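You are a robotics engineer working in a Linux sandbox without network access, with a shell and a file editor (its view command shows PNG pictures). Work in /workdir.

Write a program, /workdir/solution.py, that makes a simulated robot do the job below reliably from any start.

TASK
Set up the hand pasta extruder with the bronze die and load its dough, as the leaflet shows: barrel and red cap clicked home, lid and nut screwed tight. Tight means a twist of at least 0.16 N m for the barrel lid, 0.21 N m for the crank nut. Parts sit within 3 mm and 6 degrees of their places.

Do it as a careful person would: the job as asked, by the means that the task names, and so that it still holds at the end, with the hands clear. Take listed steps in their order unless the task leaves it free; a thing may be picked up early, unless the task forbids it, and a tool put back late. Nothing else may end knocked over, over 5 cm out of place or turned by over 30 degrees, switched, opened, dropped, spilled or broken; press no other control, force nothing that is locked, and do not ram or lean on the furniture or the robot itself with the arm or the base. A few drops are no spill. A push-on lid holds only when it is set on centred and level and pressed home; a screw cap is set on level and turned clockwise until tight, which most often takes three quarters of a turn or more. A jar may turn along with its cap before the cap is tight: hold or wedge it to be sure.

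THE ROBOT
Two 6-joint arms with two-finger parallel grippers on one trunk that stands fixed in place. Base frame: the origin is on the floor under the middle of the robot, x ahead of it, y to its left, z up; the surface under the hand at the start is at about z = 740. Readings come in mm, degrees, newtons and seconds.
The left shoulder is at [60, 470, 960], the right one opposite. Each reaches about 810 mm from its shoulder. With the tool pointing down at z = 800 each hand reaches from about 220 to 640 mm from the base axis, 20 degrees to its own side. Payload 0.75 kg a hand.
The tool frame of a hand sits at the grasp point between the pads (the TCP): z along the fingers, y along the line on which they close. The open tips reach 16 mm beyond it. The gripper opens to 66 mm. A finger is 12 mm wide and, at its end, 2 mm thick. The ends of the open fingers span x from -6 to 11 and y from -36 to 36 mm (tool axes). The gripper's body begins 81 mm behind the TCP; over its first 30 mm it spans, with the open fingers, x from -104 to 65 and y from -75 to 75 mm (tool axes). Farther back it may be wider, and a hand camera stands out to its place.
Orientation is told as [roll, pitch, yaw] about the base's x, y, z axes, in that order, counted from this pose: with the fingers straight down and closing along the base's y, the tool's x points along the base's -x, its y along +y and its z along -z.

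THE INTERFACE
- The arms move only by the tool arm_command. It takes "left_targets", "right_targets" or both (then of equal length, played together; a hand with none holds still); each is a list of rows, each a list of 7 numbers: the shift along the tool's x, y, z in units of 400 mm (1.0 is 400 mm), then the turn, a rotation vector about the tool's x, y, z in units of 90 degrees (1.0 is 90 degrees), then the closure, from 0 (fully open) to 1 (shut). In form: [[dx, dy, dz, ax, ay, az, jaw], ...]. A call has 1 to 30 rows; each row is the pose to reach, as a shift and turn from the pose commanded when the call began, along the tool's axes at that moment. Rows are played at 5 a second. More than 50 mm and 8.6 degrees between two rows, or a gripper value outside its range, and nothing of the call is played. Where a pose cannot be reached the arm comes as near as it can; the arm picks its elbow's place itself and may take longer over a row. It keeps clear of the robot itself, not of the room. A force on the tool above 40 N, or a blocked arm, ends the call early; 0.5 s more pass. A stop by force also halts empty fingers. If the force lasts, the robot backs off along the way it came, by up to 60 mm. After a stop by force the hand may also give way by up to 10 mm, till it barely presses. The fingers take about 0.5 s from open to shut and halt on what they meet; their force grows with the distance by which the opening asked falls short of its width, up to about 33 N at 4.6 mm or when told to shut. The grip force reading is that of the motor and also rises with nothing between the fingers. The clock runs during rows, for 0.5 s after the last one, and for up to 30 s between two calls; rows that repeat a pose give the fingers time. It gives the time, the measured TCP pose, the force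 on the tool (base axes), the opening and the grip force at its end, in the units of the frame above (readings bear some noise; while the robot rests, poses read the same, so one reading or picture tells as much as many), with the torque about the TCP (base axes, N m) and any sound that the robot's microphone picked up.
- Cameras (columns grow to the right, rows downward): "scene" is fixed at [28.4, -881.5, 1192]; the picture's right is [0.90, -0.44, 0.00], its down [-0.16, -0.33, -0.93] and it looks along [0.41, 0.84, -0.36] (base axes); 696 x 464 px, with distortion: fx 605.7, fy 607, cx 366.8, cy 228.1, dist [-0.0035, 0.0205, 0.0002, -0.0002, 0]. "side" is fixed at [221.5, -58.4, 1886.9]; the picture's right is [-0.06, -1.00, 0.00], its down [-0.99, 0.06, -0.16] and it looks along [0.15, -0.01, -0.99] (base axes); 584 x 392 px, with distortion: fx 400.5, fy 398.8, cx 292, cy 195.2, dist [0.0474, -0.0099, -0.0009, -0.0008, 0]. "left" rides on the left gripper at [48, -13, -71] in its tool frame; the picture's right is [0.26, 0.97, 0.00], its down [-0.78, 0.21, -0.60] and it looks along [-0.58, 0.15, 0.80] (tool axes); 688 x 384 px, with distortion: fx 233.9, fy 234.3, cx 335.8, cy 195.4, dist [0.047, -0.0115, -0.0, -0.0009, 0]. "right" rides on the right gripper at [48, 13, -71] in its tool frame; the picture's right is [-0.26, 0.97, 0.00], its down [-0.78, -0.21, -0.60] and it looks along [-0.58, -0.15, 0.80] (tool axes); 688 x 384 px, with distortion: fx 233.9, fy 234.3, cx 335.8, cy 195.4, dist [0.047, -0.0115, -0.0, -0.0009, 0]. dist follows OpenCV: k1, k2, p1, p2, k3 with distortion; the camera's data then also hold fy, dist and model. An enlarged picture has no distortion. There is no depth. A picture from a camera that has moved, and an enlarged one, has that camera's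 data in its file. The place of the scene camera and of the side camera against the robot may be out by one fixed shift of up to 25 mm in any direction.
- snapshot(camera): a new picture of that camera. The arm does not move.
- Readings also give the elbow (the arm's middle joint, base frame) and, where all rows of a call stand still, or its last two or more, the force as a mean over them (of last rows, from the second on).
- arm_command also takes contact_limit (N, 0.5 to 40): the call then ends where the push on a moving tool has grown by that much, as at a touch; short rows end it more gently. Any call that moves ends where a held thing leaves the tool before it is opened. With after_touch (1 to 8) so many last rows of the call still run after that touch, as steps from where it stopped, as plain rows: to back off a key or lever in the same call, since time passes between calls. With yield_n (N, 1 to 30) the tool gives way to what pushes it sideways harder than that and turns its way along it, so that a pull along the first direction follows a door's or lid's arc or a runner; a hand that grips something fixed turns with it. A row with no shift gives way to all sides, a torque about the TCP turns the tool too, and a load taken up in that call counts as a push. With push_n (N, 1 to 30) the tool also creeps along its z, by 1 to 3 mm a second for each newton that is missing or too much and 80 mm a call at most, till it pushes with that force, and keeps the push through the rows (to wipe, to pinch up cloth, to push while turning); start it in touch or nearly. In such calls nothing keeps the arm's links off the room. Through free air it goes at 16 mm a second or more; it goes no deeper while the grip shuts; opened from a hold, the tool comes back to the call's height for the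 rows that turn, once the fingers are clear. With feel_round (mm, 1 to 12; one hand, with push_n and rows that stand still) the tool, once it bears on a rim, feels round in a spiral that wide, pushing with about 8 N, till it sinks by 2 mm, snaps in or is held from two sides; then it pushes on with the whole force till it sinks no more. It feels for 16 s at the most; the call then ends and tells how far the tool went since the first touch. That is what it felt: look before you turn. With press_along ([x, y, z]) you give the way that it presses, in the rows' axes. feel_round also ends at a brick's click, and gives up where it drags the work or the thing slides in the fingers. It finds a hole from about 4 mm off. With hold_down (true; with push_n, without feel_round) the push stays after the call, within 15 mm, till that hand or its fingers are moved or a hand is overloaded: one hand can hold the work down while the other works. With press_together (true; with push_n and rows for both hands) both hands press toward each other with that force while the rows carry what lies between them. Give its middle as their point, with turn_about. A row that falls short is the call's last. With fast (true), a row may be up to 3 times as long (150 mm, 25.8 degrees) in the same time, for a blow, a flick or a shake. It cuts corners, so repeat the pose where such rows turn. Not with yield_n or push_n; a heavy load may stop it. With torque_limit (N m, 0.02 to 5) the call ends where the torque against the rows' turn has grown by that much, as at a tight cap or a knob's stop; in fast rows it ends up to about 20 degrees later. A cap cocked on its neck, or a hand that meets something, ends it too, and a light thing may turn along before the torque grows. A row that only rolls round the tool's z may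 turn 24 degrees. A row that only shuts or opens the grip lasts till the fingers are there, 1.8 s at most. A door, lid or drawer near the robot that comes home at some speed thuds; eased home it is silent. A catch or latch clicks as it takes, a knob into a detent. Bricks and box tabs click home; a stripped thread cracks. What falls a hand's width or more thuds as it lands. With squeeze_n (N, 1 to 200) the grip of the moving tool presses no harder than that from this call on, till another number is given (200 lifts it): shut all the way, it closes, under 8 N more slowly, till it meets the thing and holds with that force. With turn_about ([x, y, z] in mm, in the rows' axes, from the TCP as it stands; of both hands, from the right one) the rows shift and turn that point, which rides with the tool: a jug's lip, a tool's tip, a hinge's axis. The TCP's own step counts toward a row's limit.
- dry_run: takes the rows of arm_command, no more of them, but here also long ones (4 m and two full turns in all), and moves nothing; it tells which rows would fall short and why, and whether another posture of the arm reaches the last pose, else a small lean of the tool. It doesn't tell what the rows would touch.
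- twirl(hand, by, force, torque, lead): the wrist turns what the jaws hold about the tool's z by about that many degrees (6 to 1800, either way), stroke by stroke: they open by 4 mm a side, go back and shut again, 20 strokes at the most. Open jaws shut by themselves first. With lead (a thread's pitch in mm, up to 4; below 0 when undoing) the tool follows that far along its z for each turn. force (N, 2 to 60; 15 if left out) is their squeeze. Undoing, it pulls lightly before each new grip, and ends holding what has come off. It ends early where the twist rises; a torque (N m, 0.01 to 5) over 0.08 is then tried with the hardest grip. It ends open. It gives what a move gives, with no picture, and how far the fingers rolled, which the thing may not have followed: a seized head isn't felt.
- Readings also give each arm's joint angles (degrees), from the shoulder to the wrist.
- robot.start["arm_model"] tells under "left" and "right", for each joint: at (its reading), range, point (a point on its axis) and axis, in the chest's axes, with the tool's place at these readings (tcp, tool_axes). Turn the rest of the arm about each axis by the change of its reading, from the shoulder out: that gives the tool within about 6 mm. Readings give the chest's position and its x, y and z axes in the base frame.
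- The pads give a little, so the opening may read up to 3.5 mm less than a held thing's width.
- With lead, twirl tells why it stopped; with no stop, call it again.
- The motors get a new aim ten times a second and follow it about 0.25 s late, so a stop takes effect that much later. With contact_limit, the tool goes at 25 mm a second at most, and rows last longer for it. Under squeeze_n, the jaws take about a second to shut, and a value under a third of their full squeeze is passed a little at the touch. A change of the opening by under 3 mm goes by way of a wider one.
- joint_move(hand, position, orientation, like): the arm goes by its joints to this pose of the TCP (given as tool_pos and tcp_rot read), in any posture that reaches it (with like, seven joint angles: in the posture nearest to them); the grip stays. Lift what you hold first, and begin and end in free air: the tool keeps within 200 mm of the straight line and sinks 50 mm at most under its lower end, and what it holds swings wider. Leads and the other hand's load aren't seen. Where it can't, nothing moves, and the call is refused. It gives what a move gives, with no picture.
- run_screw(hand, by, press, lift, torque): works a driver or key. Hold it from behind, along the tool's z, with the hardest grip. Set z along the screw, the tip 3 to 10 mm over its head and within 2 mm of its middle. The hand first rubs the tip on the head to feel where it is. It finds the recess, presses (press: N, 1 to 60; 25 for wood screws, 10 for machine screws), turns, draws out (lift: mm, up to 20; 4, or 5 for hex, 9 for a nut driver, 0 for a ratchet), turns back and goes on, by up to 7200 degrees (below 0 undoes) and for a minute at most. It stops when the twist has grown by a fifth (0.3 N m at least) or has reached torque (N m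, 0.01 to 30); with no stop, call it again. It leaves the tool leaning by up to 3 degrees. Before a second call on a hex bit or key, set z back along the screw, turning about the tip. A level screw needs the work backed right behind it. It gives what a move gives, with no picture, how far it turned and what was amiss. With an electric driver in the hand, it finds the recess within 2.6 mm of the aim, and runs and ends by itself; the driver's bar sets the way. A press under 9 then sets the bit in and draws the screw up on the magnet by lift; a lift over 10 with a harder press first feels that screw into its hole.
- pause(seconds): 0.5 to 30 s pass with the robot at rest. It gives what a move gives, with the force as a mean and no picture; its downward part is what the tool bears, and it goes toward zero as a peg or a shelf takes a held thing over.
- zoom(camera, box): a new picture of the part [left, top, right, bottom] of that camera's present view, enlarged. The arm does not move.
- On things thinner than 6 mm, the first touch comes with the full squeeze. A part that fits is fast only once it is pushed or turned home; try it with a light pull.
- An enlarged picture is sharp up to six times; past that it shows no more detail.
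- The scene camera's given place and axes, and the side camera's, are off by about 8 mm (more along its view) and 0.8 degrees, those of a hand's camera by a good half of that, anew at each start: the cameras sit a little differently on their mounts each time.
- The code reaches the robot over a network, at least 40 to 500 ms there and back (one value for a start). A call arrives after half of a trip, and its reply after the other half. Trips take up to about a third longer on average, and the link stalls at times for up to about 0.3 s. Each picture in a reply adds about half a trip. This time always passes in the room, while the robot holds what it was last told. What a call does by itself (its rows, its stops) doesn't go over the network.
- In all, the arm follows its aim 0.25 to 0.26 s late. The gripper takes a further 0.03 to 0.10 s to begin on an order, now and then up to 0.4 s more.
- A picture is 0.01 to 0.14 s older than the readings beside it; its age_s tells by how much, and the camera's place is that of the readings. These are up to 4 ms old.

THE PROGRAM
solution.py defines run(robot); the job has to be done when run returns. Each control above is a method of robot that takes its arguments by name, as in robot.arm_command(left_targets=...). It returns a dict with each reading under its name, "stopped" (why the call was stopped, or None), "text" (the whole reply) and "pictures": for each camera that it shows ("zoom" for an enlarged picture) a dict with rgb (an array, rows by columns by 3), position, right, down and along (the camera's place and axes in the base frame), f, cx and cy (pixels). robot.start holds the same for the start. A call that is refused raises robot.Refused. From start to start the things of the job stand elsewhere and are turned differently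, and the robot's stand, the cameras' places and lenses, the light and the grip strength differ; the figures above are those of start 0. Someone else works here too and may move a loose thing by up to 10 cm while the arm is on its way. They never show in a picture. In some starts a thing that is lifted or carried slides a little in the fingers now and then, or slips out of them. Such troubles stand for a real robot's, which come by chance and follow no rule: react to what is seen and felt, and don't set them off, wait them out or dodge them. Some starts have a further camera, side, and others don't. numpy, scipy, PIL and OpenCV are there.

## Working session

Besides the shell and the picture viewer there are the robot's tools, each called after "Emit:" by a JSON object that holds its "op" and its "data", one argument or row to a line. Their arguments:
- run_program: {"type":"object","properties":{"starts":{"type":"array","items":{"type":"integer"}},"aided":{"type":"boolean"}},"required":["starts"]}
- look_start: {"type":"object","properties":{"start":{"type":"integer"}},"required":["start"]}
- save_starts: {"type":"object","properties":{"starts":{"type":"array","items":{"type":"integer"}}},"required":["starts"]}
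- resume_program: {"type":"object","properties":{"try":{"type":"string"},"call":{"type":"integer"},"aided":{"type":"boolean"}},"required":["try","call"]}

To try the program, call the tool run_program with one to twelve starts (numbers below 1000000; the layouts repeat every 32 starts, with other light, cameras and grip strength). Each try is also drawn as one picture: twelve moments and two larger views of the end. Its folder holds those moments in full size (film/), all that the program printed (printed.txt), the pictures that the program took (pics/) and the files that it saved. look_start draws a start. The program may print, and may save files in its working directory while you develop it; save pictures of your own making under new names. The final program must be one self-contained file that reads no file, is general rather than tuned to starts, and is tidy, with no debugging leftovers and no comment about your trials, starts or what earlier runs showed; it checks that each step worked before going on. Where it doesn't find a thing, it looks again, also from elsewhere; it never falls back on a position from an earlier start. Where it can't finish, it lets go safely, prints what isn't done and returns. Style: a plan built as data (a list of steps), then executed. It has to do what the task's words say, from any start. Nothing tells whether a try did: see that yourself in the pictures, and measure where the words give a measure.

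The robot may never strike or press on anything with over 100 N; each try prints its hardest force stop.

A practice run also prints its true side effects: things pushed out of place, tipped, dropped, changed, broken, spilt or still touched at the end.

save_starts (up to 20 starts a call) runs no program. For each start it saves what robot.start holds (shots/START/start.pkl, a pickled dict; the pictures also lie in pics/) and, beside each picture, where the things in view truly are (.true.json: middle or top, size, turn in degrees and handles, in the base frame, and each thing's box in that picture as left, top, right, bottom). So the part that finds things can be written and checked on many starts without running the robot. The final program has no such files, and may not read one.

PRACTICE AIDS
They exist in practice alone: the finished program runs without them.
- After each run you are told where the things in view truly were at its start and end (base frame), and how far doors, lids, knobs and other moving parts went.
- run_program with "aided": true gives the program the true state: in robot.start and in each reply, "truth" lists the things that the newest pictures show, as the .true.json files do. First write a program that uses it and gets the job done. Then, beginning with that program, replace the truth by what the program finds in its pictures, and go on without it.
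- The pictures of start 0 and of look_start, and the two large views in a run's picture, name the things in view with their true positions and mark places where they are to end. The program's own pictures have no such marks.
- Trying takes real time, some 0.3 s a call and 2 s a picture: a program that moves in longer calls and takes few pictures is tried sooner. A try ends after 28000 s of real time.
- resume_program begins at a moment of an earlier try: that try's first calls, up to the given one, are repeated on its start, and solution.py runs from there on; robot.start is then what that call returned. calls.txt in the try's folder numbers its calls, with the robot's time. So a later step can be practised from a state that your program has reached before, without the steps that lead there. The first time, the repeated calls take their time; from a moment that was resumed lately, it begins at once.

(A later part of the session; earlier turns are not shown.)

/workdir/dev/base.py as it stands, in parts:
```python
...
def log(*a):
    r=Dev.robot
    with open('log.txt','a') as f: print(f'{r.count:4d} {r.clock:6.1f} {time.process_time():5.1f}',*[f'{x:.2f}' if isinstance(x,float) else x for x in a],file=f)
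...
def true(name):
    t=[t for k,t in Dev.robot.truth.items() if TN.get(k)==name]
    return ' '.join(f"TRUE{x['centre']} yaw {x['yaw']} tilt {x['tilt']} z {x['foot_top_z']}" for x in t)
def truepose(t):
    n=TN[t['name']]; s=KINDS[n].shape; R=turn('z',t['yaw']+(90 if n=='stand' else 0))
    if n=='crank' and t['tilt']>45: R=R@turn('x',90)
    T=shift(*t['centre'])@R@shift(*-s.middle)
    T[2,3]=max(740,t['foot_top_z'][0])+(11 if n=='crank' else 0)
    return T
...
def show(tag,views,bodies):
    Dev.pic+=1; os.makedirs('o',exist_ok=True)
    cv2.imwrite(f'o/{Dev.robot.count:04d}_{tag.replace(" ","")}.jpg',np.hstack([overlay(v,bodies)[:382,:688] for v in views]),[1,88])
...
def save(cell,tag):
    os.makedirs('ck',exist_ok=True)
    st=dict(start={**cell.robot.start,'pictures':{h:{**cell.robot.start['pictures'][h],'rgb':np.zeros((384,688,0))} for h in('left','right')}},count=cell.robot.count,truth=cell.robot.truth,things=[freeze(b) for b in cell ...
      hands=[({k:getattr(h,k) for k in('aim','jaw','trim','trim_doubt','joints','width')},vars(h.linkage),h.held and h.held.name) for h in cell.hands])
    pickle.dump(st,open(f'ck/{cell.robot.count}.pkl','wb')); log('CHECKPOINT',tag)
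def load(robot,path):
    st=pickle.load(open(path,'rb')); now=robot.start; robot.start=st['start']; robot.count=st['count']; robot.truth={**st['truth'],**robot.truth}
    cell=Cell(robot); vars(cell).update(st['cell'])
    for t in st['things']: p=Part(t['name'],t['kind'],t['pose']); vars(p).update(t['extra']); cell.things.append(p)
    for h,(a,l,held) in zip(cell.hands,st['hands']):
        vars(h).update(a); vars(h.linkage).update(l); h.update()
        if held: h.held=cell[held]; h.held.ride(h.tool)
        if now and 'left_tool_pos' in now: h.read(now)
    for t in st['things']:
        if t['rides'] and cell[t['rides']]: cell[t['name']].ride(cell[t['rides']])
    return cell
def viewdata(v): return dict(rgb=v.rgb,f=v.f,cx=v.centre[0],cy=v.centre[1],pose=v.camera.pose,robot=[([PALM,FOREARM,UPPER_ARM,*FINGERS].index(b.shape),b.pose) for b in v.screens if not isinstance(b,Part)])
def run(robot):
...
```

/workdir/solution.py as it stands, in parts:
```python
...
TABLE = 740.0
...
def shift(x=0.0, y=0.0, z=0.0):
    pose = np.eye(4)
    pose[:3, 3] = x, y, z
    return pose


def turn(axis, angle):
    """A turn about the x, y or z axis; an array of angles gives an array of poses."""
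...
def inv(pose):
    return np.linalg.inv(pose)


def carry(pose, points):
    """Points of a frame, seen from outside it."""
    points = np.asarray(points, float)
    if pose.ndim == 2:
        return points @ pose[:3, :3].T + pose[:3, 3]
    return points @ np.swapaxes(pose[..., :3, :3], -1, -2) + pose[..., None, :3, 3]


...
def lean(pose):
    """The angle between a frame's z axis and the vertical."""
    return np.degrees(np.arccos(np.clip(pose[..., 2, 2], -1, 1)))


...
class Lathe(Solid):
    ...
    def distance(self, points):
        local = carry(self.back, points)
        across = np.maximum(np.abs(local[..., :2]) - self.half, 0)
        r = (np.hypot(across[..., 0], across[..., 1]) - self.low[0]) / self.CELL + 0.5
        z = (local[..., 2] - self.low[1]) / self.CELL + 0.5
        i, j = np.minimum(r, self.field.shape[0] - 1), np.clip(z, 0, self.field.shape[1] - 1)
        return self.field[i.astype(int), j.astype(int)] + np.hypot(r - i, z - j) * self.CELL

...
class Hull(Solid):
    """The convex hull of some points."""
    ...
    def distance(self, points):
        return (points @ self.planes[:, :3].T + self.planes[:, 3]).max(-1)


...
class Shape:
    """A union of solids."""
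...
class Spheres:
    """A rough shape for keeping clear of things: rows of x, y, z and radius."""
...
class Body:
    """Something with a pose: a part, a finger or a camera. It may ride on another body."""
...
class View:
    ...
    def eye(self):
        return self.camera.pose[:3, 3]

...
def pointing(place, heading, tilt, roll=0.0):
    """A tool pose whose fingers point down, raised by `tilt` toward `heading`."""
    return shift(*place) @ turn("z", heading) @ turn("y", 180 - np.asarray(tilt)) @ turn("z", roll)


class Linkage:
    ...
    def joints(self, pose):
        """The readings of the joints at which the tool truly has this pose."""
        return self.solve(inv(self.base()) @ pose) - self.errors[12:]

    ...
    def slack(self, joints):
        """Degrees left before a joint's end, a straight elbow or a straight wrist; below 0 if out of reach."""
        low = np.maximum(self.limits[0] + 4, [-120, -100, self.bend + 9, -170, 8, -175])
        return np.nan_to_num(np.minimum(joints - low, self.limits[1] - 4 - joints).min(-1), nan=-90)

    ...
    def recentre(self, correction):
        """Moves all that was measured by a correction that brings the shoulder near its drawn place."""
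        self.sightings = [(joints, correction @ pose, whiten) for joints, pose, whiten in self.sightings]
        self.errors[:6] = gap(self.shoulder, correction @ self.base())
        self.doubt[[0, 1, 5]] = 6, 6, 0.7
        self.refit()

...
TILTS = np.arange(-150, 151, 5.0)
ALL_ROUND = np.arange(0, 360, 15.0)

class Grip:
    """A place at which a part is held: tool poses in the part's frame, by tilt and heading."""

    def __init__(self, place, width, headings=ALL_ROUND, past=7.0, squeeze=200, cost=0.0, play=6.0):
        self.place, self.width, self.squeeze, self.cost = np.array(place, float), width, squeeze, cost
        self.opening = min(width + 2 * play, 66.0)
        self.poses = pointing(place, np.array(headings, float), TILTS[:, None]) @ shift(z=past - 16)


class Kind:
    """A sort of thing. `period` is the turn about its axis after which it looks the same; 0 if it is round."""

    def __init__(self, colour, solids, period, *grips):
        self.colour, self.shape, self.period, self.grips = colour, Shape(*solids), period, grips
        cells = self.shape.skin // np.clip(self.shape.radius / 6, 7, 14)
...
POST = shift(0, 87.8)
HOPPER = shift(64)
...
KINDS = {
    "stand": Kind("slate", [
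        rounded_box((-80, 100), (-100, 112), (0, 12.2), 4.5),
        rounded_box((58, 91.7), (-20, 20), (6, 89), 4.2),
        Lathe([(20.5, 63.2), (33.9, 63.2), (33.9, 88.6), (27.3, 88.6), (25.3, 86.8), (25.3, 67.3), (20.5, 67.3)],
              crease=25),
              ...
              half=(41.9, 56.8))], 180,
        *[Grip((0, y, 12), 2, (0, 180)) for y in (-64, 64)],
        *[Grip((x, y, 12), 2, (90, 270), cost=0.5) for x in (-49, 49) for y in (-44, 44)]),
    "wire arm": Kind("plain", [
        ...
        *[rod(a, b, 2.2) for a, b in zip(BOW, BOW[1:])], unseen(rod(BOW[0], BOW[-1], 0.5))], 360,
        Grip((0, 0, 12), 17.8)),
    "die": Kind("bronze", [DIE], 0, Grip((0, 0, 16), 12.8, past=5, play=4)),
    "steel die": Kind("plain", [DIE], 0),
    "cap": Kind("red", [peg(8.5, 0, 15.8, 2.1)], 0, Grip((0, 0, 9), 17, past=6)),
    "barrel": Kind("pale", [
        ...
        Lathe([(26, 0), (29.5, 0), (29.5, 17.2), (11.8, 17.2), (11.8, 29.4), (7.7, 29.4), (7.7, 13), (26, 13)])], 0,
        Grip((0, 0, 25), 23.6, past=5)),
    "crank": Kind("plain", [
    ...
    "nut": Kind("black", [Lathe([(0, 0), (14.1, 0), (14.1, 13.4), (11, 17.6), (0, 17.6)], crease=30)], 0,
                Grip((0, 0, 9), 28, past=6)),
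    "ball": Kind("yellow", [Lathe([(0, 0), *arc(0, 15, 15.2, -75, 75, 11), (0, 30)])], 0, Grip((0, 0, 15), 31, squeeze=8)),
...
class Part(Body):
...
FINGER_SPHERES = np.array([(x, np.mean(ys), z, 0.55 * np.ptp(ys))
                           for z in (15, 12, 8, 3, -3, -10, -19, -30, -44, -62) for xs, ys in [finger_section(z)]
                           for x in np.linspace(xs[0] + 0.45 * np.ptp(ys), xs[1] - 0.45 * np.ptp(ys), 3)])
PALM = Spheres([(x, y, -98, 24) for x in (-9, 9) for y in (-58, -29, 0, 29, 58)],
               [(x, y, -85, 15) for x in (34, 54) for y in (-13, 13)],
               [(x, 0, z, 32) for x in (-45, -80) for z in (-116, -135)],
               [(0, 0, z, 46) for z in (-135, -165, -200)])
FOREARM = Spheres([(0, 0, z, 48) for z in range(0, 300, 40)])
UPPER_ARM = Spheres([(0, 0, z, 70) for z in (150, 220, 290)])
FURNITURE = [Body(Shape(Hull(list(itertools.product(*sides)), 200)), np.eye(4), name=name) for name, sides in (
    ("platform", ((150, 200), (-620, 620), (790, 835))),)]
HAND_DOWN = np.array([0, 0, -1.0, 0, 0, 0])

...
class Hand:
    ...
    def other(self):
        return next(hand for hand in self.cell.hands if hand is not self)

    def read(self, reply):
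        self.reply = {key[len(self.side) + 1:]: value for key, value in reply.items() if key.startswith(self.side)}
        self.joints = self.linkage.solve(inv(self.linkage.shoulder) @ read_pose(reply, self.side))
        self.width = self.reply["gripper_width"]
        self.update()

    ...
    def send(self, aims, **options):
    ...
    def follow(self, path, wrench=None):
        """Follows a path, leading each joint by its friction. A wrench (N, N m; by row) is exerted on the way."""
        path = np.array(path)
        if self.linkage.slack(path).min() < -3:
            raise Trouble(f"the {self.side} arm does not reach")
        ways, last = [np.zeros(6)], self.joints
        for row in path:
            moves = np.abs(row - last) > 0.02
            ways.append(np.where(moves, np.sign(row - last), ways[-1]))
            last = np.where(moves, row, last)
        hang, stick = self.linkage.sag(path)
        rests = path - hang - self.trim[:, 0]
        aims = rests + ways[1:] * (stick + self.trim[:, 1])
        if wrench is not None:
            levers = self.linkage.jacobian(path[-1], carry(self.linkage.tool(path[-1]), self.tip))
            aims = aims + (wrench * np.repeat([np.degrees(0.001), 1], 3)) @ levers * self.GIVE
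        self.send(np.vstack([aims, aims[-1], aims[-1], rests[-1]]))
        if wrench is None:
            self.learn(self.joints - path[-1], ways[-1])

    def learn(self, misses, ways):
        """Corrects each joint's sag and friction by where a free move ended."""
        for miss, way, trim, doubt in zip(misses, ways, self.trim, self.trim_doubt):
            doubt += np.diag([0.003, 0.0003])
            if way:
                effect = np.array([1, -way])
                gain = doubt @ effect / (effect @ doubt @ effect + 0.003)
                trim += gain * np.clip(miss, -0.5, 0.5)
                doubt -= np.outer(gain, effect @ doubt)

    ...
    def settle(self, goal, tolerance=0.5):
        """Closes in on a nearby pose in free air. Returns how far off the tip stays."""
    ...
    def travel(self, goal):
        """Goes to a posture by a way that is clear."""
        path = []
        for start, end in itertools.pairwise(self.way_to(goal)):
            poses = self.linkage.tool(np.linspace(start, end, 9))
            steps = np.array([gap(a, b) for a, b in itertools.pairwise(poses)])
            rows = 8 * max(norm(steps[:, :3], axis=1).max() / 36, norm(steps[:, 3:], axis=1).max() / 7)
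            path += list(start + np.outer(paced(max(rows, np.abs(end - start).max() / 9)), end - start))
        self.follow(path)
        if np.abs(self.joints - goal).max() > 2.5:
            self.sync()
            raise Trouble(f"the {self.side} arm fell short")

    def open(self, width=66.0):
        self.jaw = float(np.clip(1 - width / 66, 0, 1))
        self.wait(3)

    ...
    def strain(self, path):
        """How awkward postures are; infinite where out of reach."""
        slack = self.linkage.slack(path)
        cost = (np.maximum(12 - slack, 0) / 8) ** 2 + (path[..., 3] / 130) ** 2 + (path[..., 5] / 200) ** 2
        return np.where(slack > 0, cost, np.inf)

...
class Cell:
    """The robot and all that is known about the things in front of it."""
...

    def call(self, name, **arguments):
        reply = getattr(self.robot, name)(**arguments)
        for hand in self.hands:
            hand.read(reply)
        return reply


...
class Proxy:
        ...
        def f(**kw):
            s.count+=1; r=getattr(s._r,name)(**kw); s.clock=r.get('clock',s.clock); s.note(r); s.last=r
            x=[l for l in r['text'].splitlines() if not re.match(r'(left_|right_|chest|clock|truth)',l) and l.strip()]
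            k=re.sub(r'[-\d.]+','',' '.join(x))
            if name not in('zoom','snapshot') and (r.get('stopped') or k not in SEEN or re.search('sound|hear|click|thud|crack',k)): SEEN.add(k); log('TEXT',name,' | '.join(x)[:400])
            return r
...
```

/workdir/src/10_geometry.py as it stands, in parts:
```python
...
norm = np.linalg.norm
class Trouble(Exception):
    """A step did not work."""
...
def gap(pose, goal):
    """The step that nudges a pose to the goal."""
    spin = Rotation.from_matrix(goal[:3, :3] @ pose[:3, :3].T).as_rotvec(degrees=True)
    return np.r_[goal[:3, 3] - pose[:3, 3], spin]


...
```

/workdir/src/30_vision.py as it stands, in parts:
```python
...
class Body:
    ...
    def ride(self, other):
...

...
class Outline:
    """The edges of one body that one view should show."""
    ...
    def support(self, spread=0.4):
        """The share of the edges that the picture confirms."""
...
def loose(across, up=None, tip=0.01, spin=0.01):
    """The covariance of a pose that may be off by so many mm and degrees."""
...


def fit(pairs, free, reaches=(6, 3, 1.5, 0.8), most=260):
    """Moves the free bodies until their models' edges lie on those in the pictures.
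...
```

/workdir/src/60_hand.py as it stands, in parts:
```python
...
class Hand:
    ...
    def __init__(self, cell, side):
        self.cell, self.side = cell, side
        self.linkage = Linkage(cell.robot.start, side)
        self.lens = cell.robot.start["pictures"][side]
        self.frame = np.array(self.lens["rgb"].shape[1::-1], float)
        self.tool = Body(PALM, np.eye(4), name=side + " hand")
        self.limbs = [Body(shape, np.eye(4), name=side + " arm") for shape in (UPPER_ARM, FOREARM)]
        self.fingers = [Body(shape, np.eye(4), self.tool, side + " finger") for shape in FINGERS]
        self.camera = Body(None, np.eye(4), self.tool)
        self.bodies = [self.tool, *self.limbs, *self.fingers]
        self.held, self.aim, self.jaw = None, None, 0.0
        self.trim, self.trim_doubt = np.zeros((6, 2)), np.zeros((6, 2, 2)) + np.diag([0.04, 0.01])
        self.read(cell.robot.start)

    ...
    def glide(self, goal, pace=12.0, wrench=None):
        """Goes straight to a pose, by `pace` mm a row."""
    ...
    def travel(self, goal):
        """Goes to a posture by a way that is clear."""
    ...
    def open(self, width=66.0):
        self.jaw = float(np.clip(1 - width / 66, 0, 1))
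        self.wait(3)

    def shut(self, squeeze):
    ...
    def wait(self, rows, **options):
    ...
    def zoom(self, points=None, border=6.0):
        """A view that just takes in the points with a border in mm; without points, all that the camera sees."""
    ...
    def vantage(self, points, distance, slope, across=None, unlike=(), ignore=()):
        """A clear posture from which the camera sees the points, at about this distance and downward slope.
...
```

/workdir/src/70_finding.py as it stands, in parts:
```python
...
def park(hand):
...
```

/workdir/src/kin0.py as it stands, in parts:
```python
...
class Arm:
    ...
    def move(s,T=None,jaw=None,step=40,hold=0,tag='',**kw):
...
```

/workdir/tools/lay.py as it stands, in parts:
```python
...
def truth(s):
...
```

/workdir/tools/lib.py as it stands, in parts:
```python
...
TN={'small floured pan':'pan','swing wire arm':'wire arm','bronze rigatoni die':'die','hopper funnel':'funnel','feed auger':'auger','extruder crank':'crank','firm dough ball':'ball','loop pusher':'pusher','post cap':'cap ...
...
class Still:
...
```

View /workdir/view/a.png

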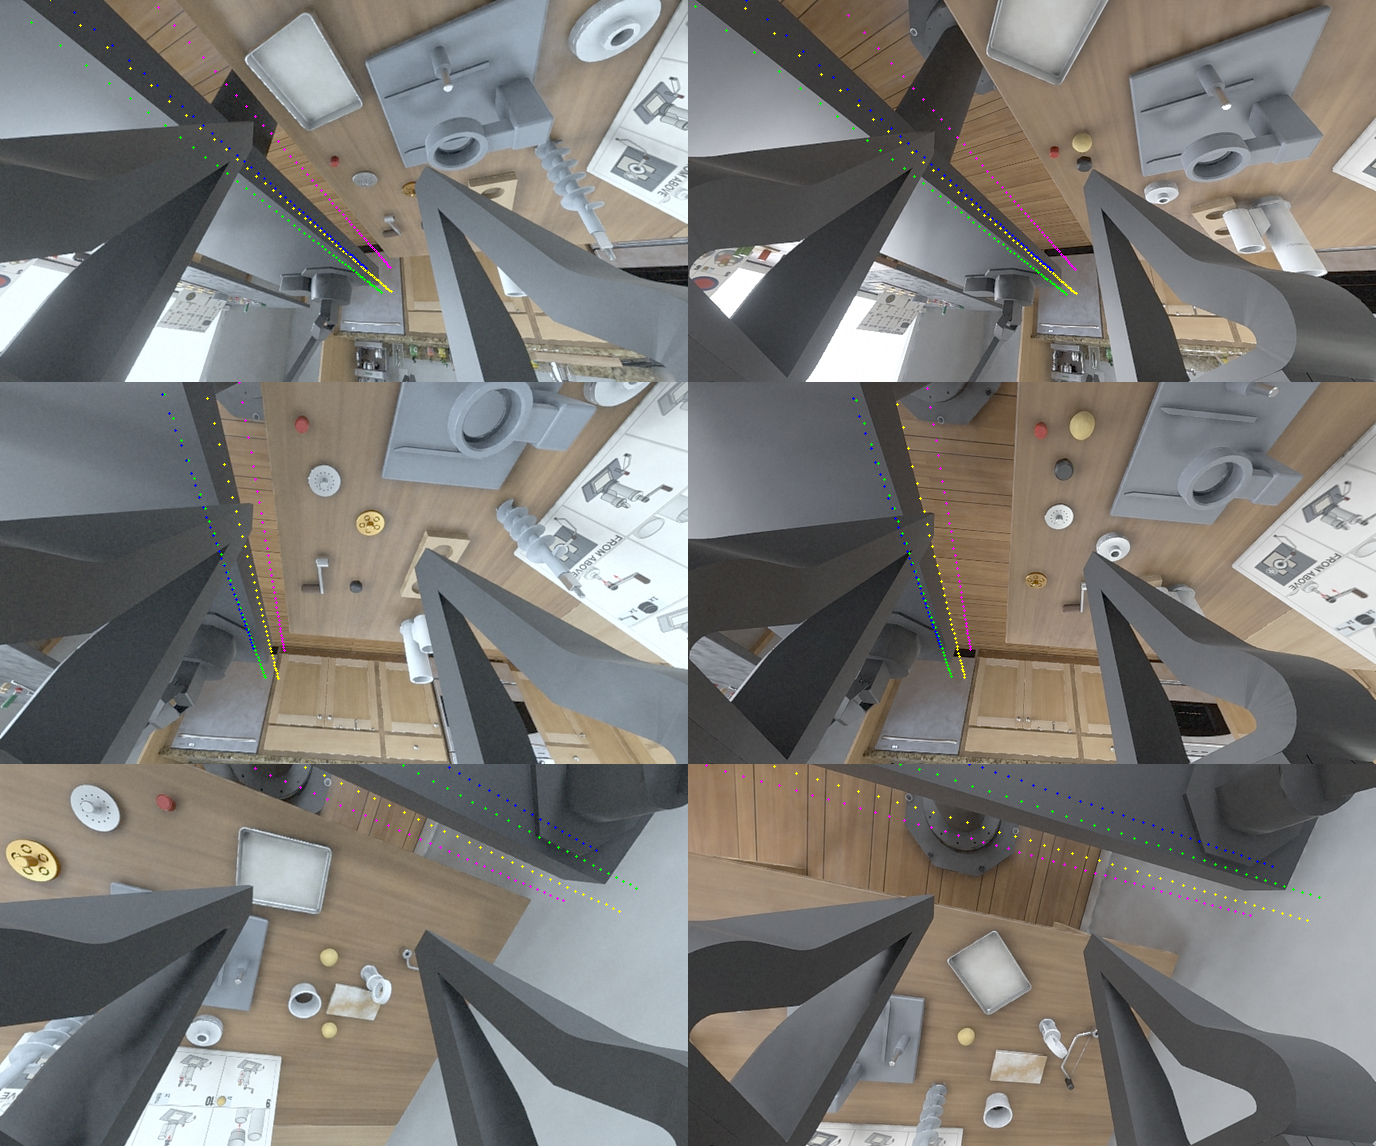

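```bash
cd /workdir
cat > tools/build.py <<'E'
import glob,sys
parts=[open(f).read().rstrip('\n') for f in sorted(glob.glob('/workdir/src/[0-9][0-9]_*.py'))]
extra=[open(f).read() if f.endswith('.py') else f for f in sys.argv[1:]]
s='\n\n\n'.join(parts+extra)+'\n'
if not extra: s=''.join(l for l in s.splitlines(True) if not l.rstrip().endswith('#dev'))
compile(s,'solution.py','exec'); open('/workdir/solution.py','w').write(s); print(len(s.splitlines()),'lines')
E
cat > tools/ed.py <<'E'
import re,glob
def path(f): return glob.glob(f'/workdir/src/{f}_*.py')[0] if isinstance(f,int) else '/workdir/'+f
def rep(f,a,b):
    p=path(f); s=open(p).read(); assert s.count(a)==1,(f,s.count(a),a[:60]); open(p,'w').write(s.replace(a,b))
def redef(f,name,new):
    """replace a def/class (any indentation) by new text"""
    p=path(f); L=open(p).read().split('\n'); I=[i for i,l in enumerate(L) if re.match(rf'\s*(def|class) {name}\b',l)]; assert len(I)==1,(name,I)
    i=I[0]; ind=len(L[i])-len(L[i].lstrip()); j=i+1
    while j<len(L) and (not L[j].strip() or len(L[j])-len(L[j].lstrip())>ind): j+=1
    if new.strip():
        while not L[j-1].strip(): j-=1
    open(p,'w').write('\n'.join(L[:i]+(new.strip('\n').split('\n') if new.strip() else [])+L[j:]))
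E
cat > /tmp/e.py <<'E'
exec(open('tools/ed.py').read())
redef(50,'Grip','''
class Grip:
    """A place at which a part is held: tool poses in the part's frame, by tilt and heading.

    The fingertips reach `past` mm beyond the place, but stay above the height `low`.
    """

    def __init__(self, place, width, headings=ALL_ROUND, past=7.0, low=-99.0, squeeze=200, cost=0.0, play=6.0):
        self.place, self.width, self.squeeze, self.cost = np.array(place, float), width, squeeze, cost
        self.opening = min(width + 2 * play, 66.0)
        self.poses = pointing(place, np.array(headings, float), TILTS[:, None]) @ shift(-2, 0, past - 16)
        lowest = carry(self.poses, [(-4, 0, 16), (8, 0, 16)])[..., 2].min(-1)
        self.poses[..., 2, 3] += np.maximum(low - lowest, 0)
''')
rep(50,'''*[Grip((0, y, 12), 2, (0, 180)) for y in (-64, 64)],
        *[Grip((x, y, 12), 2, (90, 270), cost=0.5) for x in (-49, 49) for y in (-44, 44)]),''','''*[Grip((0, y, 12), 2, (0, 180), low=5) for y in (-64, 64)],
        *[Grip((x, y, 12), 2, (90, 270), low=5, cost=1.5) for x in (-49, 49) for y in (-40, 40)]),''')
rep(50,'Grip((0, 0, 12), 17.8))','Grip((0, 0, 10), 17.8, past=6, low=3))')
rep(50,'past=5, play=4','past=5, low=9.5, play=4')
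rep(50,'17, past=6)','17, past=6, low=3)')
rep(50,'Grip((0, 0, 25), 23.6, past=5)','Grip((0, 0, 24), 23.6, past=5, low=19.5)')
rep(50,'28, past=6)','28, past=6, low=3)')
rep(60,'''FURNITURE = [Body(Shape(Hull(list(itertools.product(*sides)), 200)), np.eye(4), name=name) for name, sides in (
    ("platform", ((150, 200), (-620, 620), (790, 835))),)]
HAND_DOWN = np.array([0, 0, -1.0, 0, 0, 0])''','''PLATFORM = Body(Shape(Hull(list(itertools.product((0, 162), (-580, 580), (785, 835))), 200)), np.eye(4))
DOWN = np.array([0, 0, -1.0, 0, 0, 0])''')
redef(60,'settle','')
redef(60,'room','''
    def room(self, path, things=None, width=None, floor=None):
        """For each posture, how near the arm and its load come to the things (30 mm at most).

        With a width, the hand is taken to be empty and that far open.
        """
        links = self.linkage.links(np.nan_to_num(path))
        finger = FINGER_SPHERES + [0, (width or self.width) / 2, 0, 0]
        tool = [PALM.rows, finger, finger * [1, -1, 1, 1]]
        if self.held and not width:
            tool.append(np.pad(carry(self.held.local, self.held.kind.probes), ((0, 0), (0, 1))))
        if things is None:
            things, floor = self.cell.but(self.held) + self.other.bodies, self.cell.floor
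        places, sizes = np.array([thing.middle for thing in things]), np.array([t.shape.radius for t in things])
        room = np.full(len(path), 30.0)
        for link, rows in [(links[2], FOREARM.rows)] + [(links[5], rows) for rows in tool]:
            group = Spheres(rows)
            centres = carry(link, group.centres)
            room = np.minimum(room, (centres[..., 2] - group.radii).min(1) - (floor or 0))
            near = cdist(carry(link, [group.middle])[:, 0], places) < sizes + group.radius + 30
            for thing, which in zip(things, near.T):
                if which.any():
                    away = thing.shape.distance(carry(inv(thing.pose), centres[which].reshape(-1, 3)))
                    room[which] = np.minimum(room[which], (away.reshape(which.sum(), -1) - group.radii).min(1))
        return np.where(self.linkage.slack(path) < -3, -99, room)
''')
rep(60,'''    def call(self, name''','''    def but(self, *left_out):
        """All that is in the way, apart from the arms and the given things."""
        return [thing for thing in self.things if thing not in left_out] + [PLATFORM]

    def call(self, name''')
rep(60,'''        self.send(np.vstack([aims, aims[-1], aims[-1], rests[-1]]))
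        if wrench is None:
            self.learn(self.joints - path[-1], ways[-1])
''','''        self.send(np.vstack([aims, aims[-1], aims[-1], rests[-1]]))
        return ways[-1]
''')
rep(60,'''        self.follow(path)
        if np.abs''','''        ways = self.follow(path)
        self.learn(self.joints - goal, ways)
        if np.abs''')
rep(60,'doubt += np.diag([0.003, 0.0003])','doubt += np.diag([0.0002, 0.00005])')
rep(60,'effect + 0.003)','effect + 0.015)')
rep(40,'= 6, 6, 0.7','= 6, 6, 2.5')
E
python3 /tmp/e.py
cat > src/80_handling.py <<'E'
# ---------------------------------------------------------------- choosing grips

STAND_OFF = 70.0
LIFT = np.array([shift(z=15), shift(z=50)])


def effort(hand, part, pose, way, grip, tools):
    """What it costs to take or leave the part at a pose, for tool poses in its frame; infinite if it cannot be done.

    `way` lists the shifts by which the held part passes on its way from that pose.
    """
    empty = [pose @ tools @ shift(z=-back) for back in (0, 8, 20, 40, STAND_OFF)]
    postures = hand.linkage.joints(np.array(empty + [step @ pose @ tools for step in way]))
    costs = hand.strain(postures).max(0) + (lean(empty[0] @ turn("x", 180)) / 45) ** 2
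    costs[np.ptp(postures, axis=0).max(-1) > 60] = np.inf
    room, ghost = np.full(costs.shape, 30.0), [Body(part.shape, pose)]
    for k, batch in enumerate(postures):
        fit_so_far = np.isfinite(costs) & (room > 1)
        if fit_so_far.any():
            free = hand.room(batch[fit_so_far], hand.cell.but(part), grip.opening)
            if k < len(empty):
                free = np.minimum(free, 4 * hand.room(batch[fit_so_far], ghost, grip.opening, TABLE) - 1)
            room[fit_so_far] = np.minimum(room[fit_so_far], free)
    return np.where(room > 1, costs + 8 / np.maximum(room, 1), np.inf)


def efforts(cell, part, pose, way, alike=False):
    """The efforts for both hands and all grips; with `alike`, any pose that looks like this one will do."""
    table, period = {}, part.kind.period
    for hand, grip in itertools.product(cell.hands, part.kind.grips):
        twins = part.kind.twins(np.eye(4)) if alike and period else np.eye(4)[None]
        costs = effort(hand, part, pose, way, grip, twins[:, None, None] @ grip.poses).min(0)
        table[hand, grip] = costs.min(1, keepdims=True) if alike and not period else costs
    return table


def cheapest(taking, leaving):
    """The (cost, hand, grip, tool pose) that does best for both ends of a move."""
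    choices = []
    for (hand, grip), costs in taking.items():
        costs = costs + leaving[hand, grip] + grip.cost
        best = np.unravel_index(costs.argmin(), costs.shape)
        choices.append((costs[best], hand, grip, grip.poses[best]))
    return min(choices, key=lambda choice: choice[0])
E
cat > /tmp/a.py <<'E'
exec(open('tools/lib.py').read())
from lay import truth
exec(open('tools/offline.py').read())
for s in range(int(sys.argv[1]),int(sys.argv[2])):
    cell=offline(s); out=[]; t0=time.time()
    for name,onto,pose,way in SEATS:
        p=cell[name]; goal=cell[onto].pose@pose
        a,b=efforts(cell,p,p.pose,LIFT),efforts(cell,p,goal,way,True)
        c,h,g,T=cheapest(a,b); f=lambda t:min(v.min() for v in t.values())
        out.append(f"{name[:4]} {h.side[0]}{180-lean(T):.0f}:{c:.0f}"+(f"({f(a):.0f},{f(b):.0f})" if c>9 else '')); p.pose=goal
    print(s,' '.join(out),round(time.time()-t0))
E
cat > tools/offline.py <<'E'
def offline(s):
    cell=Cell(Still(s)); cell.floor=TABLE; T=truth(s)
    for t in T:
        if t['name'] not in TN: continue
        n=TN[t['name']]; sh=KINDS[n].shape; R=turn('z',t['yaw']+(90 if n=='stand' else 0))
        if n in('crank','barrel') and t['tilt']>45: R=R@turn('x',t['tilt'])
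        P=shift(*t['centre'])@R@shift(*-sh.middle); P[2,3]+=max(740,t['foot_top_z'][0])-carry(P,sh.skin)[:,2].min()
        cell.things.append(Part(n+('2' if cell[n] else ''),n,P))
    if not cell['stand']: cell.things.append(Part('stand','stand',shift(165,115)@shift(*cell['steel die'].pose[:3,3])))
    cell.things.append(Part('leaflet','leaflet',cell['stand'].pose@shift(225)))
    return cell
up=lambda d:np.array([shift(z=d/2),shift(z=d+20)])
SEATS=[('pan','stand',shift(-7.5,0,12.2)@turn('z',90),np.array([shift(z=10),shift(-60,0,12),shift(-115,0,15)])),
('wire arm','stand',POST@shift(z=49.8)@turn('z',164.5),up(31)),('die','stand',shift(z=67.3),up(21)),('cap','stand',POST@shift(z=70),up(11)),
('barrel','stand',shift(z=74)@turn('z',-90),up(15)),('funnel','barrel',HOPPER@shift(z=95.4),up(10)),('auger','stand',shift(z=89)@turn('z',45),up(135)),
('lid','barrel',shift(z=137.2),up(68)),('crank','stand',shift(z=244)@turn('z',135),up(35)),('nut','stand',shift(z=265.7),up(13)),
('ball','barrel',HOPPER@shift(z=112),up(20)),('ball2','barrel',HOPPER@shift(z=112),up(20)),('pusher','barrel',HOPPER@shift(z=89),up(43))]
E
python3 /tmp/a.py 0 10 > /tmp/o1 & python3 /tmp/a.py 10 20 > /tmp/o2; wait; cat /tmp/o1 /tmp/o2
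```

```text
0 pan l25:4 wire l5:2 die r15:3 cap l5:2 barr r20:1 funn l40:4 auge r40:3 lid l45:6 cran r85:6 nut r30:4 ball l150:inf(0,inf) ball l150:inf(0,inf) push l70:7 7
1 pan l25:4 wire l0:2 die r15:3 cap l150:inf(inf,1) barr l150:inf(1,0) funn r15:1 auge r40:3 lid r30:3 cran r60:5 nut r30:4 ball l150:inf(0,inf) ball l150:inf(inf,inf) push l70:7 6
2 pan l20:3 wire l0:2 die l25:4 cap l5:2 barr r55:4 funn l15:1 auge r60:6 lid l15:2 cran r60:4 nut r50:7 ball l150:inf(0,inf) ball l150:inf(1,inf) push l30:2 7
3 pan l25:4 wire l10:2 die r5:2 cap l10:2 barr r25:1 funn l55:5 auge r35:3 lid r25:3 cran r85:6 nut r25:3 ball l150:inf(0,inf) ball l150:inf(0,inf) push l150:inf(0,1) 6
4 pan l150:inf(1,inf) wire l10:2 die r20:4 cap l20:3 barr l150:inf(1,1) funn r20:2 auge r50:5 lid r40:4 cran r80:6 nut r40:5 ball l150:inf(3,inf) ball l150:inf(0,inf) push l85:13(0,1) 5
5 pan l25:4 wire l0:2 die r15:3 cap r35:4 barr r25:1 funn l35:4 auge r40:4 lid r30:4 cran r75:5 nut l30:3 ball l150:inf(0,inf) ball l150:inf(0,inf) push l70:9 5
6 pan l15:4 wire l0:2 die r15:3 cap l5:2 barr l150:inf(0,0) funn l45:5 auge r45:5 lid r30:4 cran r85:6 nut r30:4 ball l150:inf(1,inf) ball l150:inf(1,inf) push l70:7 5
7 pan l25:4 wire l10:2 die r20:4 cap l10:2 barr r35:2 funn l55:6 auge r50:4 lid r40:4 cran r55:5 nut r40:5 ball l150:inf(1,inf) ball l150:inf(5,inf) push l150:inf(1,1) 4
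8 pan l150:inf(1,2) wire l25:4 die r25:4 cap l30:3 barr r40:2 funn l150:inf(2,1) auge l80:12(1,3) lid r40:4 cran r50:6 nut r40:5 ball l150:inf(0,inf) ball l150:inf(0,inf) push l150:inf(0,1) 4
9 pan l150:inf(1,inf) wire l10:2 die r5:2 cap r20:3 barr r15:1 funn r5:1 auge r35:3 lid r25:3 cran r55:5 nut r25:3 ball l150:inf(1,inf) ball l150:inf(0,inf) push l150:inf(0,1) 5
10 pan l30:5 wire l20:3 die r15:3 cap l25:2 barr r20:1 funn l150:inf(1,1) auge r40:3 lid r30:4 cran r55:5 nut r40:4 ball l150:inf(0,inf) ball l150:inf(2,inf) push l150:inf(1,1) 5
11 pan l25:4 wire l10:2 die l25:4 cap l40:5 barr r50:4 funn l150:inf(1,1) auge r80:13(2,3) lid r60:7 cran r70:6 nut r55:7 ball l150:inf(2,inf) ball l150:inf(0,inf) push l70:8 4
12 pan l25:3 wire l10:2 die r15:3 cap l10:2 barr r15:1 funn l55:7 auge r35:3 lid r25:3 cran r55:4 nut r25:3 ball l150:inf(1,inf) ball l150:inf(3,inf) push l150:inf(0,1) 6
13 pan l25:4 wire l0:2 die r25:4 cap l5:2 barr l150:inf(4,0) funn r20:2 auge r50:4 lid r50:7 cran r50:5 nut r40:5 ball l150:inf(0,inf) ball l150:inf(0,inf) push l35:5 6
14 pan l25:4 wire l0:2 die l5:2 cap l5:2 barr r30:2 funn l25:2 auge r50:4 lid l35:4 cran r70:5 nut r40:5 ball l150:inf(1,inf) ball l150:inf(1,inf) push l45:4 7
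15 pan l25:4 wire l0:2 die l5:2 cap l40:5 barr r50:4 funn l25:2 auge r75:10(1,2) lid l25:3 cran r70:5 nut r55:11(1,1) ball l150:inf(1,inf) ball l150:inf(0,inf) push l40:3 5
16 pan l150:inf(1,inf) wire l15:2 die l150:inf(1,3) cap l15:2 barr l150:inf(1,1) funn r35:3 auge r80:12(2,3) lid r60:7 cran r65:5 nut r55:7 ball l150:inf(0,inf) ball l150:inf(1,inf) push l70:9 4
17 pan l25:4 wire l0:2 die r15:3 cap l5:2 barr r45:3 funn l40:3 auge r40:4 lid l30:3 cran r80:5 nut r30:4 ball l150:inf(0,inf) ball l150:inf(1,inf) push l150:inf(0,1) 6
18 pan l30:4 wire l20:3 die r15:3 cap l15:2 barr l150:inf(1,0) funn l150:inf(1,1) auge r40:4 lid r35:4 cran r55:4 nut r35:4 ball l150:inf(0,inf) ball l150:inf(inf,inf) push l150:inf(1,1) 4
19 pan l25:4 wire l0:2 die l5:2 cap l25:4 barr r30:2 funn l25:2 auge l50:4 lid r40:4 cran r65:5 nut r40:5 ball l150:inf(0,inf) ball l150:inf(0,inf) push l150:inf(1,1) 6
```

```bash
cd /workdir && cat >> src/80_handling.py <<'E'


def best_twin(hand, goal, way):
    """Of the poses that look like the goal, the one to which the held part is brought most easily."""
    part = hand.held
    twins = part.kind.twins(np.eye(4))
    costs = effort(hand, part, goal, way, hand.grip, twins @ inv(part.local))
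    if np.isinf(costs.min()):
        costs = hand.strain(hand.linkage.joints(way[-1] @ goal @ twins @ inv(part.local)))
    return goal @ twins[costs.argmin()]


# ---------------------------------------------------------------- handling a part

ON_TABLE = loose(8, 0.7, 0.2, 8)
CAMERA_DOUBT = loose(0.7, 0.7, 0.15, 0.15)


def take(hand, part, grip, tool):
    """Takes hold of a part with the tool at a given pose in its frame."""
    go(hand, part.pose @ tool @ shift(z=-STAND_OFF))
    hand.open()
    view = hand.zoom(part.points, 12)
    before = part.pose  #dev
    fit([(view, part)], {part: ON_TABLE}, (8, 5, 3, 1.5, 0.8))
    log('take', part.name, hand.side, 'tilt', 180 - lean(tool), 'moved', gap(before, part.pose), 'support', Outline(view, part).support()); show('pre' + part.name, [view], [part])  #dev
    hand.open(grip.opening)
    hand.glide(part.pose @ tool, 8)
    log('  at grip', gap(hand.tool.pose, part.pose @ tool))  #dev
    hand.shut(grip.squeeze)
    log('  shut', hand.width, hand.reply['grasp_force'], gap(hand.tool.pose, part.pose @ tool))  #dev
    if not -5 < hand.width - grip.width < 2:
        raise Trouble(f"the {part.name} is not between the fingers")
    hand.held, hand.grip = part, grip
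    part.ride(hand.tool)
    part.local = shift(y=-carry(part.local, grip.place)[1]) @ part.local


def go(hand, pose):
    posture = hand.linkage.joints(pose)
    try:
        if hand.room([posture], hand.other.bodies)[0] < 30 or norm(pose[:3, 3] - hand.other.tool.middle) < 250:
            raise Trouble("the other arm is in the way")
        hand.travel(posture)
    except Trouble:
        park(hand.other)
        hand.travel(posture)


def bring(hand, pose, pace=8.0, wrench=None):
    """Moves the held part straight to a pose."""
    hand.glide(pose @ inv(hand.held.local), pace, wrench)


def check_hold(hand):
    """Measures how the part sits in the fingers."""
    part = hand.held
    view = hand.zoom(part.points, 8)
    before = part.local  #dev
    fit([(view, part)], {part: loose(2, 2, 3, 3)}, (4, 2, 1, 0.6))
    log('  hold', gap(before, part.local), 'support', Outline(view, part).support(), 'w', hand.width); show('hold' + part.name, [view], [part])  #dev


def gauge(hand, bases, joint):
    """Measures the held part against those that it is to join, with both hands' cameras."""
    part, views, free = hand.held, [], {}
    for looker in (hand, hand.other):
        views.append(looker.zoom(np.r_[part.points, joint], 8))
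        free[views[-1].camera] = CAMERA_DOUBT
    if part.shape.radius > 45:
        views.append(hand.other.zoom(joint, 8))
        views[-1].camera = views[-2].camera
    before = part.pose; cams = [c.pose for c in free]  #dev
    spread = fit(list(itertools.product(views, [part, *bases])), {part: loose(2, 2, 3, 3), **free}, (4, 2, 1, 0.6))
    log('  gauge', gap(before, part.pose), 'sd', np.round(np.sqrt(np.diag(spread[part])), 2).tolist(), 'sup', [round(Outline(v, b).support(), 2) for v in views for b in [part, *bases]], 'cams', [gap(a, c.pose) for a, c in zip(cams, free)]); show('gauge' + part.name, views, [part, *bases])  #dev


def release(hand):
    part = hand.held
    part.ride(None)
    hand.held = None
    hand.open(hand.grip.opening)
    hand.glide(hand.tool.pose @ shift(z=-STAND_OFF), 10)


def way_up(depth):
    return np.array([shift(z=depth / 2), shift(z=depth + 20)])


def offer(cell, name, onto, seat, depth, radius):
    part, base = cell[name], cell[onto]
    goal, way = base.pose @ seat, way_up(depth)
    cost, hand, grip, tool = cheapest(efforts(cell, part, part.pose, LIFT), efforts(cell, part, goal, way, True))
    if np.isinf(cost):
        raise Trouble("no grip")
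    take(hand, part, grip, tool)
    bring(hand, LIFT[-1] @ part.pose)
    check_hold(hand)
    goal = best_twin(hand, goal, way)
    go(hand, way[-1] @ goal @ inv(part.local))
    joint = carry(goal, [(radius * np.cos(a), radius * np.sin(a), depth + z) for a in np.radians(ALL_ROUND[::2]) for z in (-8, 3, 25)])
    hand.other.travel(hand.other.vantage(joint, 200, 25, (joint.mean(0) - hand.camera.pose[:3, 3]) * [1, 1, 0], ignore=[part, base]))
    bring(hand, shift(z=depth + 8) @ goal, 4)
    gauge(hand, [base], joint)
    return hand, goal, joint


def peck(hand, goal, depth, reach=8):
    part, offset = hand.held, np.zeros(3)
    for attempt in range(6):
        aim = shift(z=max(depth - reach, 0)) @ goal
        bring(hand, shift(*offset) @ shift(z=depth + 5) @ goal, 3)
        log('  above', gap(goal, part.pose))  #dev
        bring(hand, shift(*offset) @ aim, 2)
        miss = gap(aim, part.pose)
        log('  peck', miss, hand.reply['contact_force'])  #dev
        if miss[2] < 3:
            return
        offset[:2] -= 0.6 * miss[:2]
    raise Trouble("does not go in")


def verify(hand, part, base, goal):
    view = hand.zoom(part.points, 15)
    fit([(view, part), (view, base)], {part: loose(1, 2, 2, 5), view.camera: CAMERA_DOUBT}, (4, 2, 1, 0.6))
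    log('  VERIFY', part.name, gap(goal, part.pose), Outline(view, part).support(), true(part.name), true('stand')); show('done' + part.name, [view], [part, base])  #dev
E
cat > /tmp/e.py <<'E'
exec(open('tools/ed.py').read())
rep(60,'self.held, self.aim, self.jaw = None, None, 0.0','self.held, self.grip, self.aim, self.jaw = None, None, None, 0.0')
rep(60,'''        self.jaw = float(np.clip(1 - width / 66, 0, 1))
        self.wait(3)
''','''        if self.jaw != 1 - width / 66:
            self.jaw = 1 - width / 66
            self.wait(3)
''')
rep('dev/base.py',"vars(h.linkage),h.held and h.held.name)","vars(h.linkage),h.held and (h.held.name,h.held.kind.grips.index(h.grip)))")
rep('dev/base.py',"h.held=cell[held];","h.held=cell[held[0]]; h.grip=h.held.kind.grips[held[1]];")
rep('dev/base.py',"def viewdata(v)",'''def from_truth(cell):
    T=cell.robot.truth; C=cell['stand'].pose@inv(truepose(T['extruder stand'])); cell.floor=TABLE
    for k,t in T.items():
        if k in TN and k!='extruder stand': n=TN[k]; cell.things.append(Part(n+('2' if cell[n] else ''),n,C@truepose(t)))
    cell.things.append(Part('leaflet','leaflet',cell['stand'].pose@shift(225)))
    log([t.name for t in cell.things])
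def viewdata(v)''')
E
python3 /tmp/e.py
cat > dev/e3.py <<'E'
def press(hand,goal,forces):
    for F in forces:
        bring(hand,goal,3,F*DOWN); log('  press',F,gap(goal,hand.held.pose),hand.reply['contact_force'],hand.width)
def experiment(robot):
    cell=load(robot,'/workdir/runs/010_start0/ck/66.pkl'); from_truth(cell)
    for name,onto,seat,depth,r,F in[('wire arm','stand',POST@shift(z=49.8)@turn('z',164.5),31.3,9,[2]),('die','stand',shift(z=67.3),21.3,30,[2]),('cap','stand',POST@shift(z=70),11.1,9,[2,5,9,14,20]),('barrel','stand',shift(z=74)@turn('z',-90),14.6,32,[2,5,9,14,20,26])]:
        hand,goal,joint=offer(cell,name,onto,seat,depth,r); save(cell,'offered '+name)
        try: peck(hand,goal,depth)
        except Trouble as e: log(e)
        bring(hand,goal,4); log('  down',gap(goal,hand.held.pose)); press(hand,goal,F); release(hand); verify(hand.other,cell[name],cell[onto],goal); save(cell,'done '+name)
E
python3 tools/build.py dev/base.py dev/e3.py
```

```text
1519 lines
```

Emit:
{"op": "resume_program", "data": {
  "try": "010_start0",
  "call": 66,
  "aided": true
}}

```text
start 0: the program ran to its end; ended at 324 s after 89 calls; force stops 0; side effects: hp barrel is still touched; picture: runs/013_start0/film.png
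truly, at the start (base frame, mm): small floured pan middle [315.0, 118.0, 750.0], turned -175.0 degrees; swing wire arm middle [401.0, 437.0, 751.0], turned 90.0 degrees; bronze rigatoni die middle [390.0, -184.0, 751.0], turned -165.0 degrees; hopper funnel middle [523.0, 204.0, 758.0], turned -82.0 degrees; feed auger middle [610.0, -134.0, 834.0], turned 101.0 degrees; extruder crank middle [293.0, -325.0, 751.0], turned -83.0 degrees; firm dough ball middle [590.0, 276.0, 754.0], turned -146.0 degrees; firm dough ball middle [431.0, 226.0, 754.0], turned -3.0 degrees; loop pusher middle [449.0, 318.0, 786.0], turned 86.0 degrees; post cap middle [273.0, -41.0, 748.0], turned -165.0 degrees; extruder barrel middle [562.0, -469.0, 815.0], turned 85.0 degrees; barrel lid middle [629.0, 41.0, 755.0], turned 176.0 degrees; crank nut middle [389.0, -353.0, 749.0], turned -50.0 degrees; steel spaghetti die middle [306.0, -115.0, 751.0], turned -90.0 degrees; extruder stand middle [481.0, 6.0, 785.0], turned -90.0 degrees; dough board middle [521.0, 315.0, 744.0], turned -90.0 degrees
truly, at the end (base frame, mm): small floured pan middle [315.0, 118.0, 750.0], turned -175.0 degrees; swing wire arm middle [410.0, 118.0, 801.0], turned 165.0 degrees; bronze rigatoni die middle [471.0, 1.0, 820.0], turned -166.0 degrees; hopper funnel middle [523.0, 204.0, 758.0], turned -82.0 degrees; feed auger middle [610.0, -134.0, 834.0], turned 101.0 degrees; extruder crank middle [293.0, -325.0, 751.0], turned -83.0 degrees; firm dough ball middle [590.0, 276.0, 754.0], turned -146.0 degrees; firm dough ball middle [431.0, 226.0, 754.0], turned -3.0 degrees; loop pusher middle [449.0, 318.0, 786.0], turned 86.0 degrees; post cap middle [471.0, 88.0, 821.0], turned -141.0 degrees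; extruder barrel middle [470.0, -28.0, 894.0], turned -89.0 degrees; barrel lid middle [629.0, 41.0, 755.0], turned 176.0 degrees; crank nut middle [389.0, -353.0, 749.0], turned -50.0 degrees; extruder stand middle [481.0, 6.0, 785.0], turned -90.0 degrees; steel spaghetti die middle [306.0, -115.0, 751.0], turned -90.0 degrees; dough board middle [521.0, 315.0, 744.0], turned -90.0 degrees
Refused: row 1 steps farther than a row can; nothing moved
```

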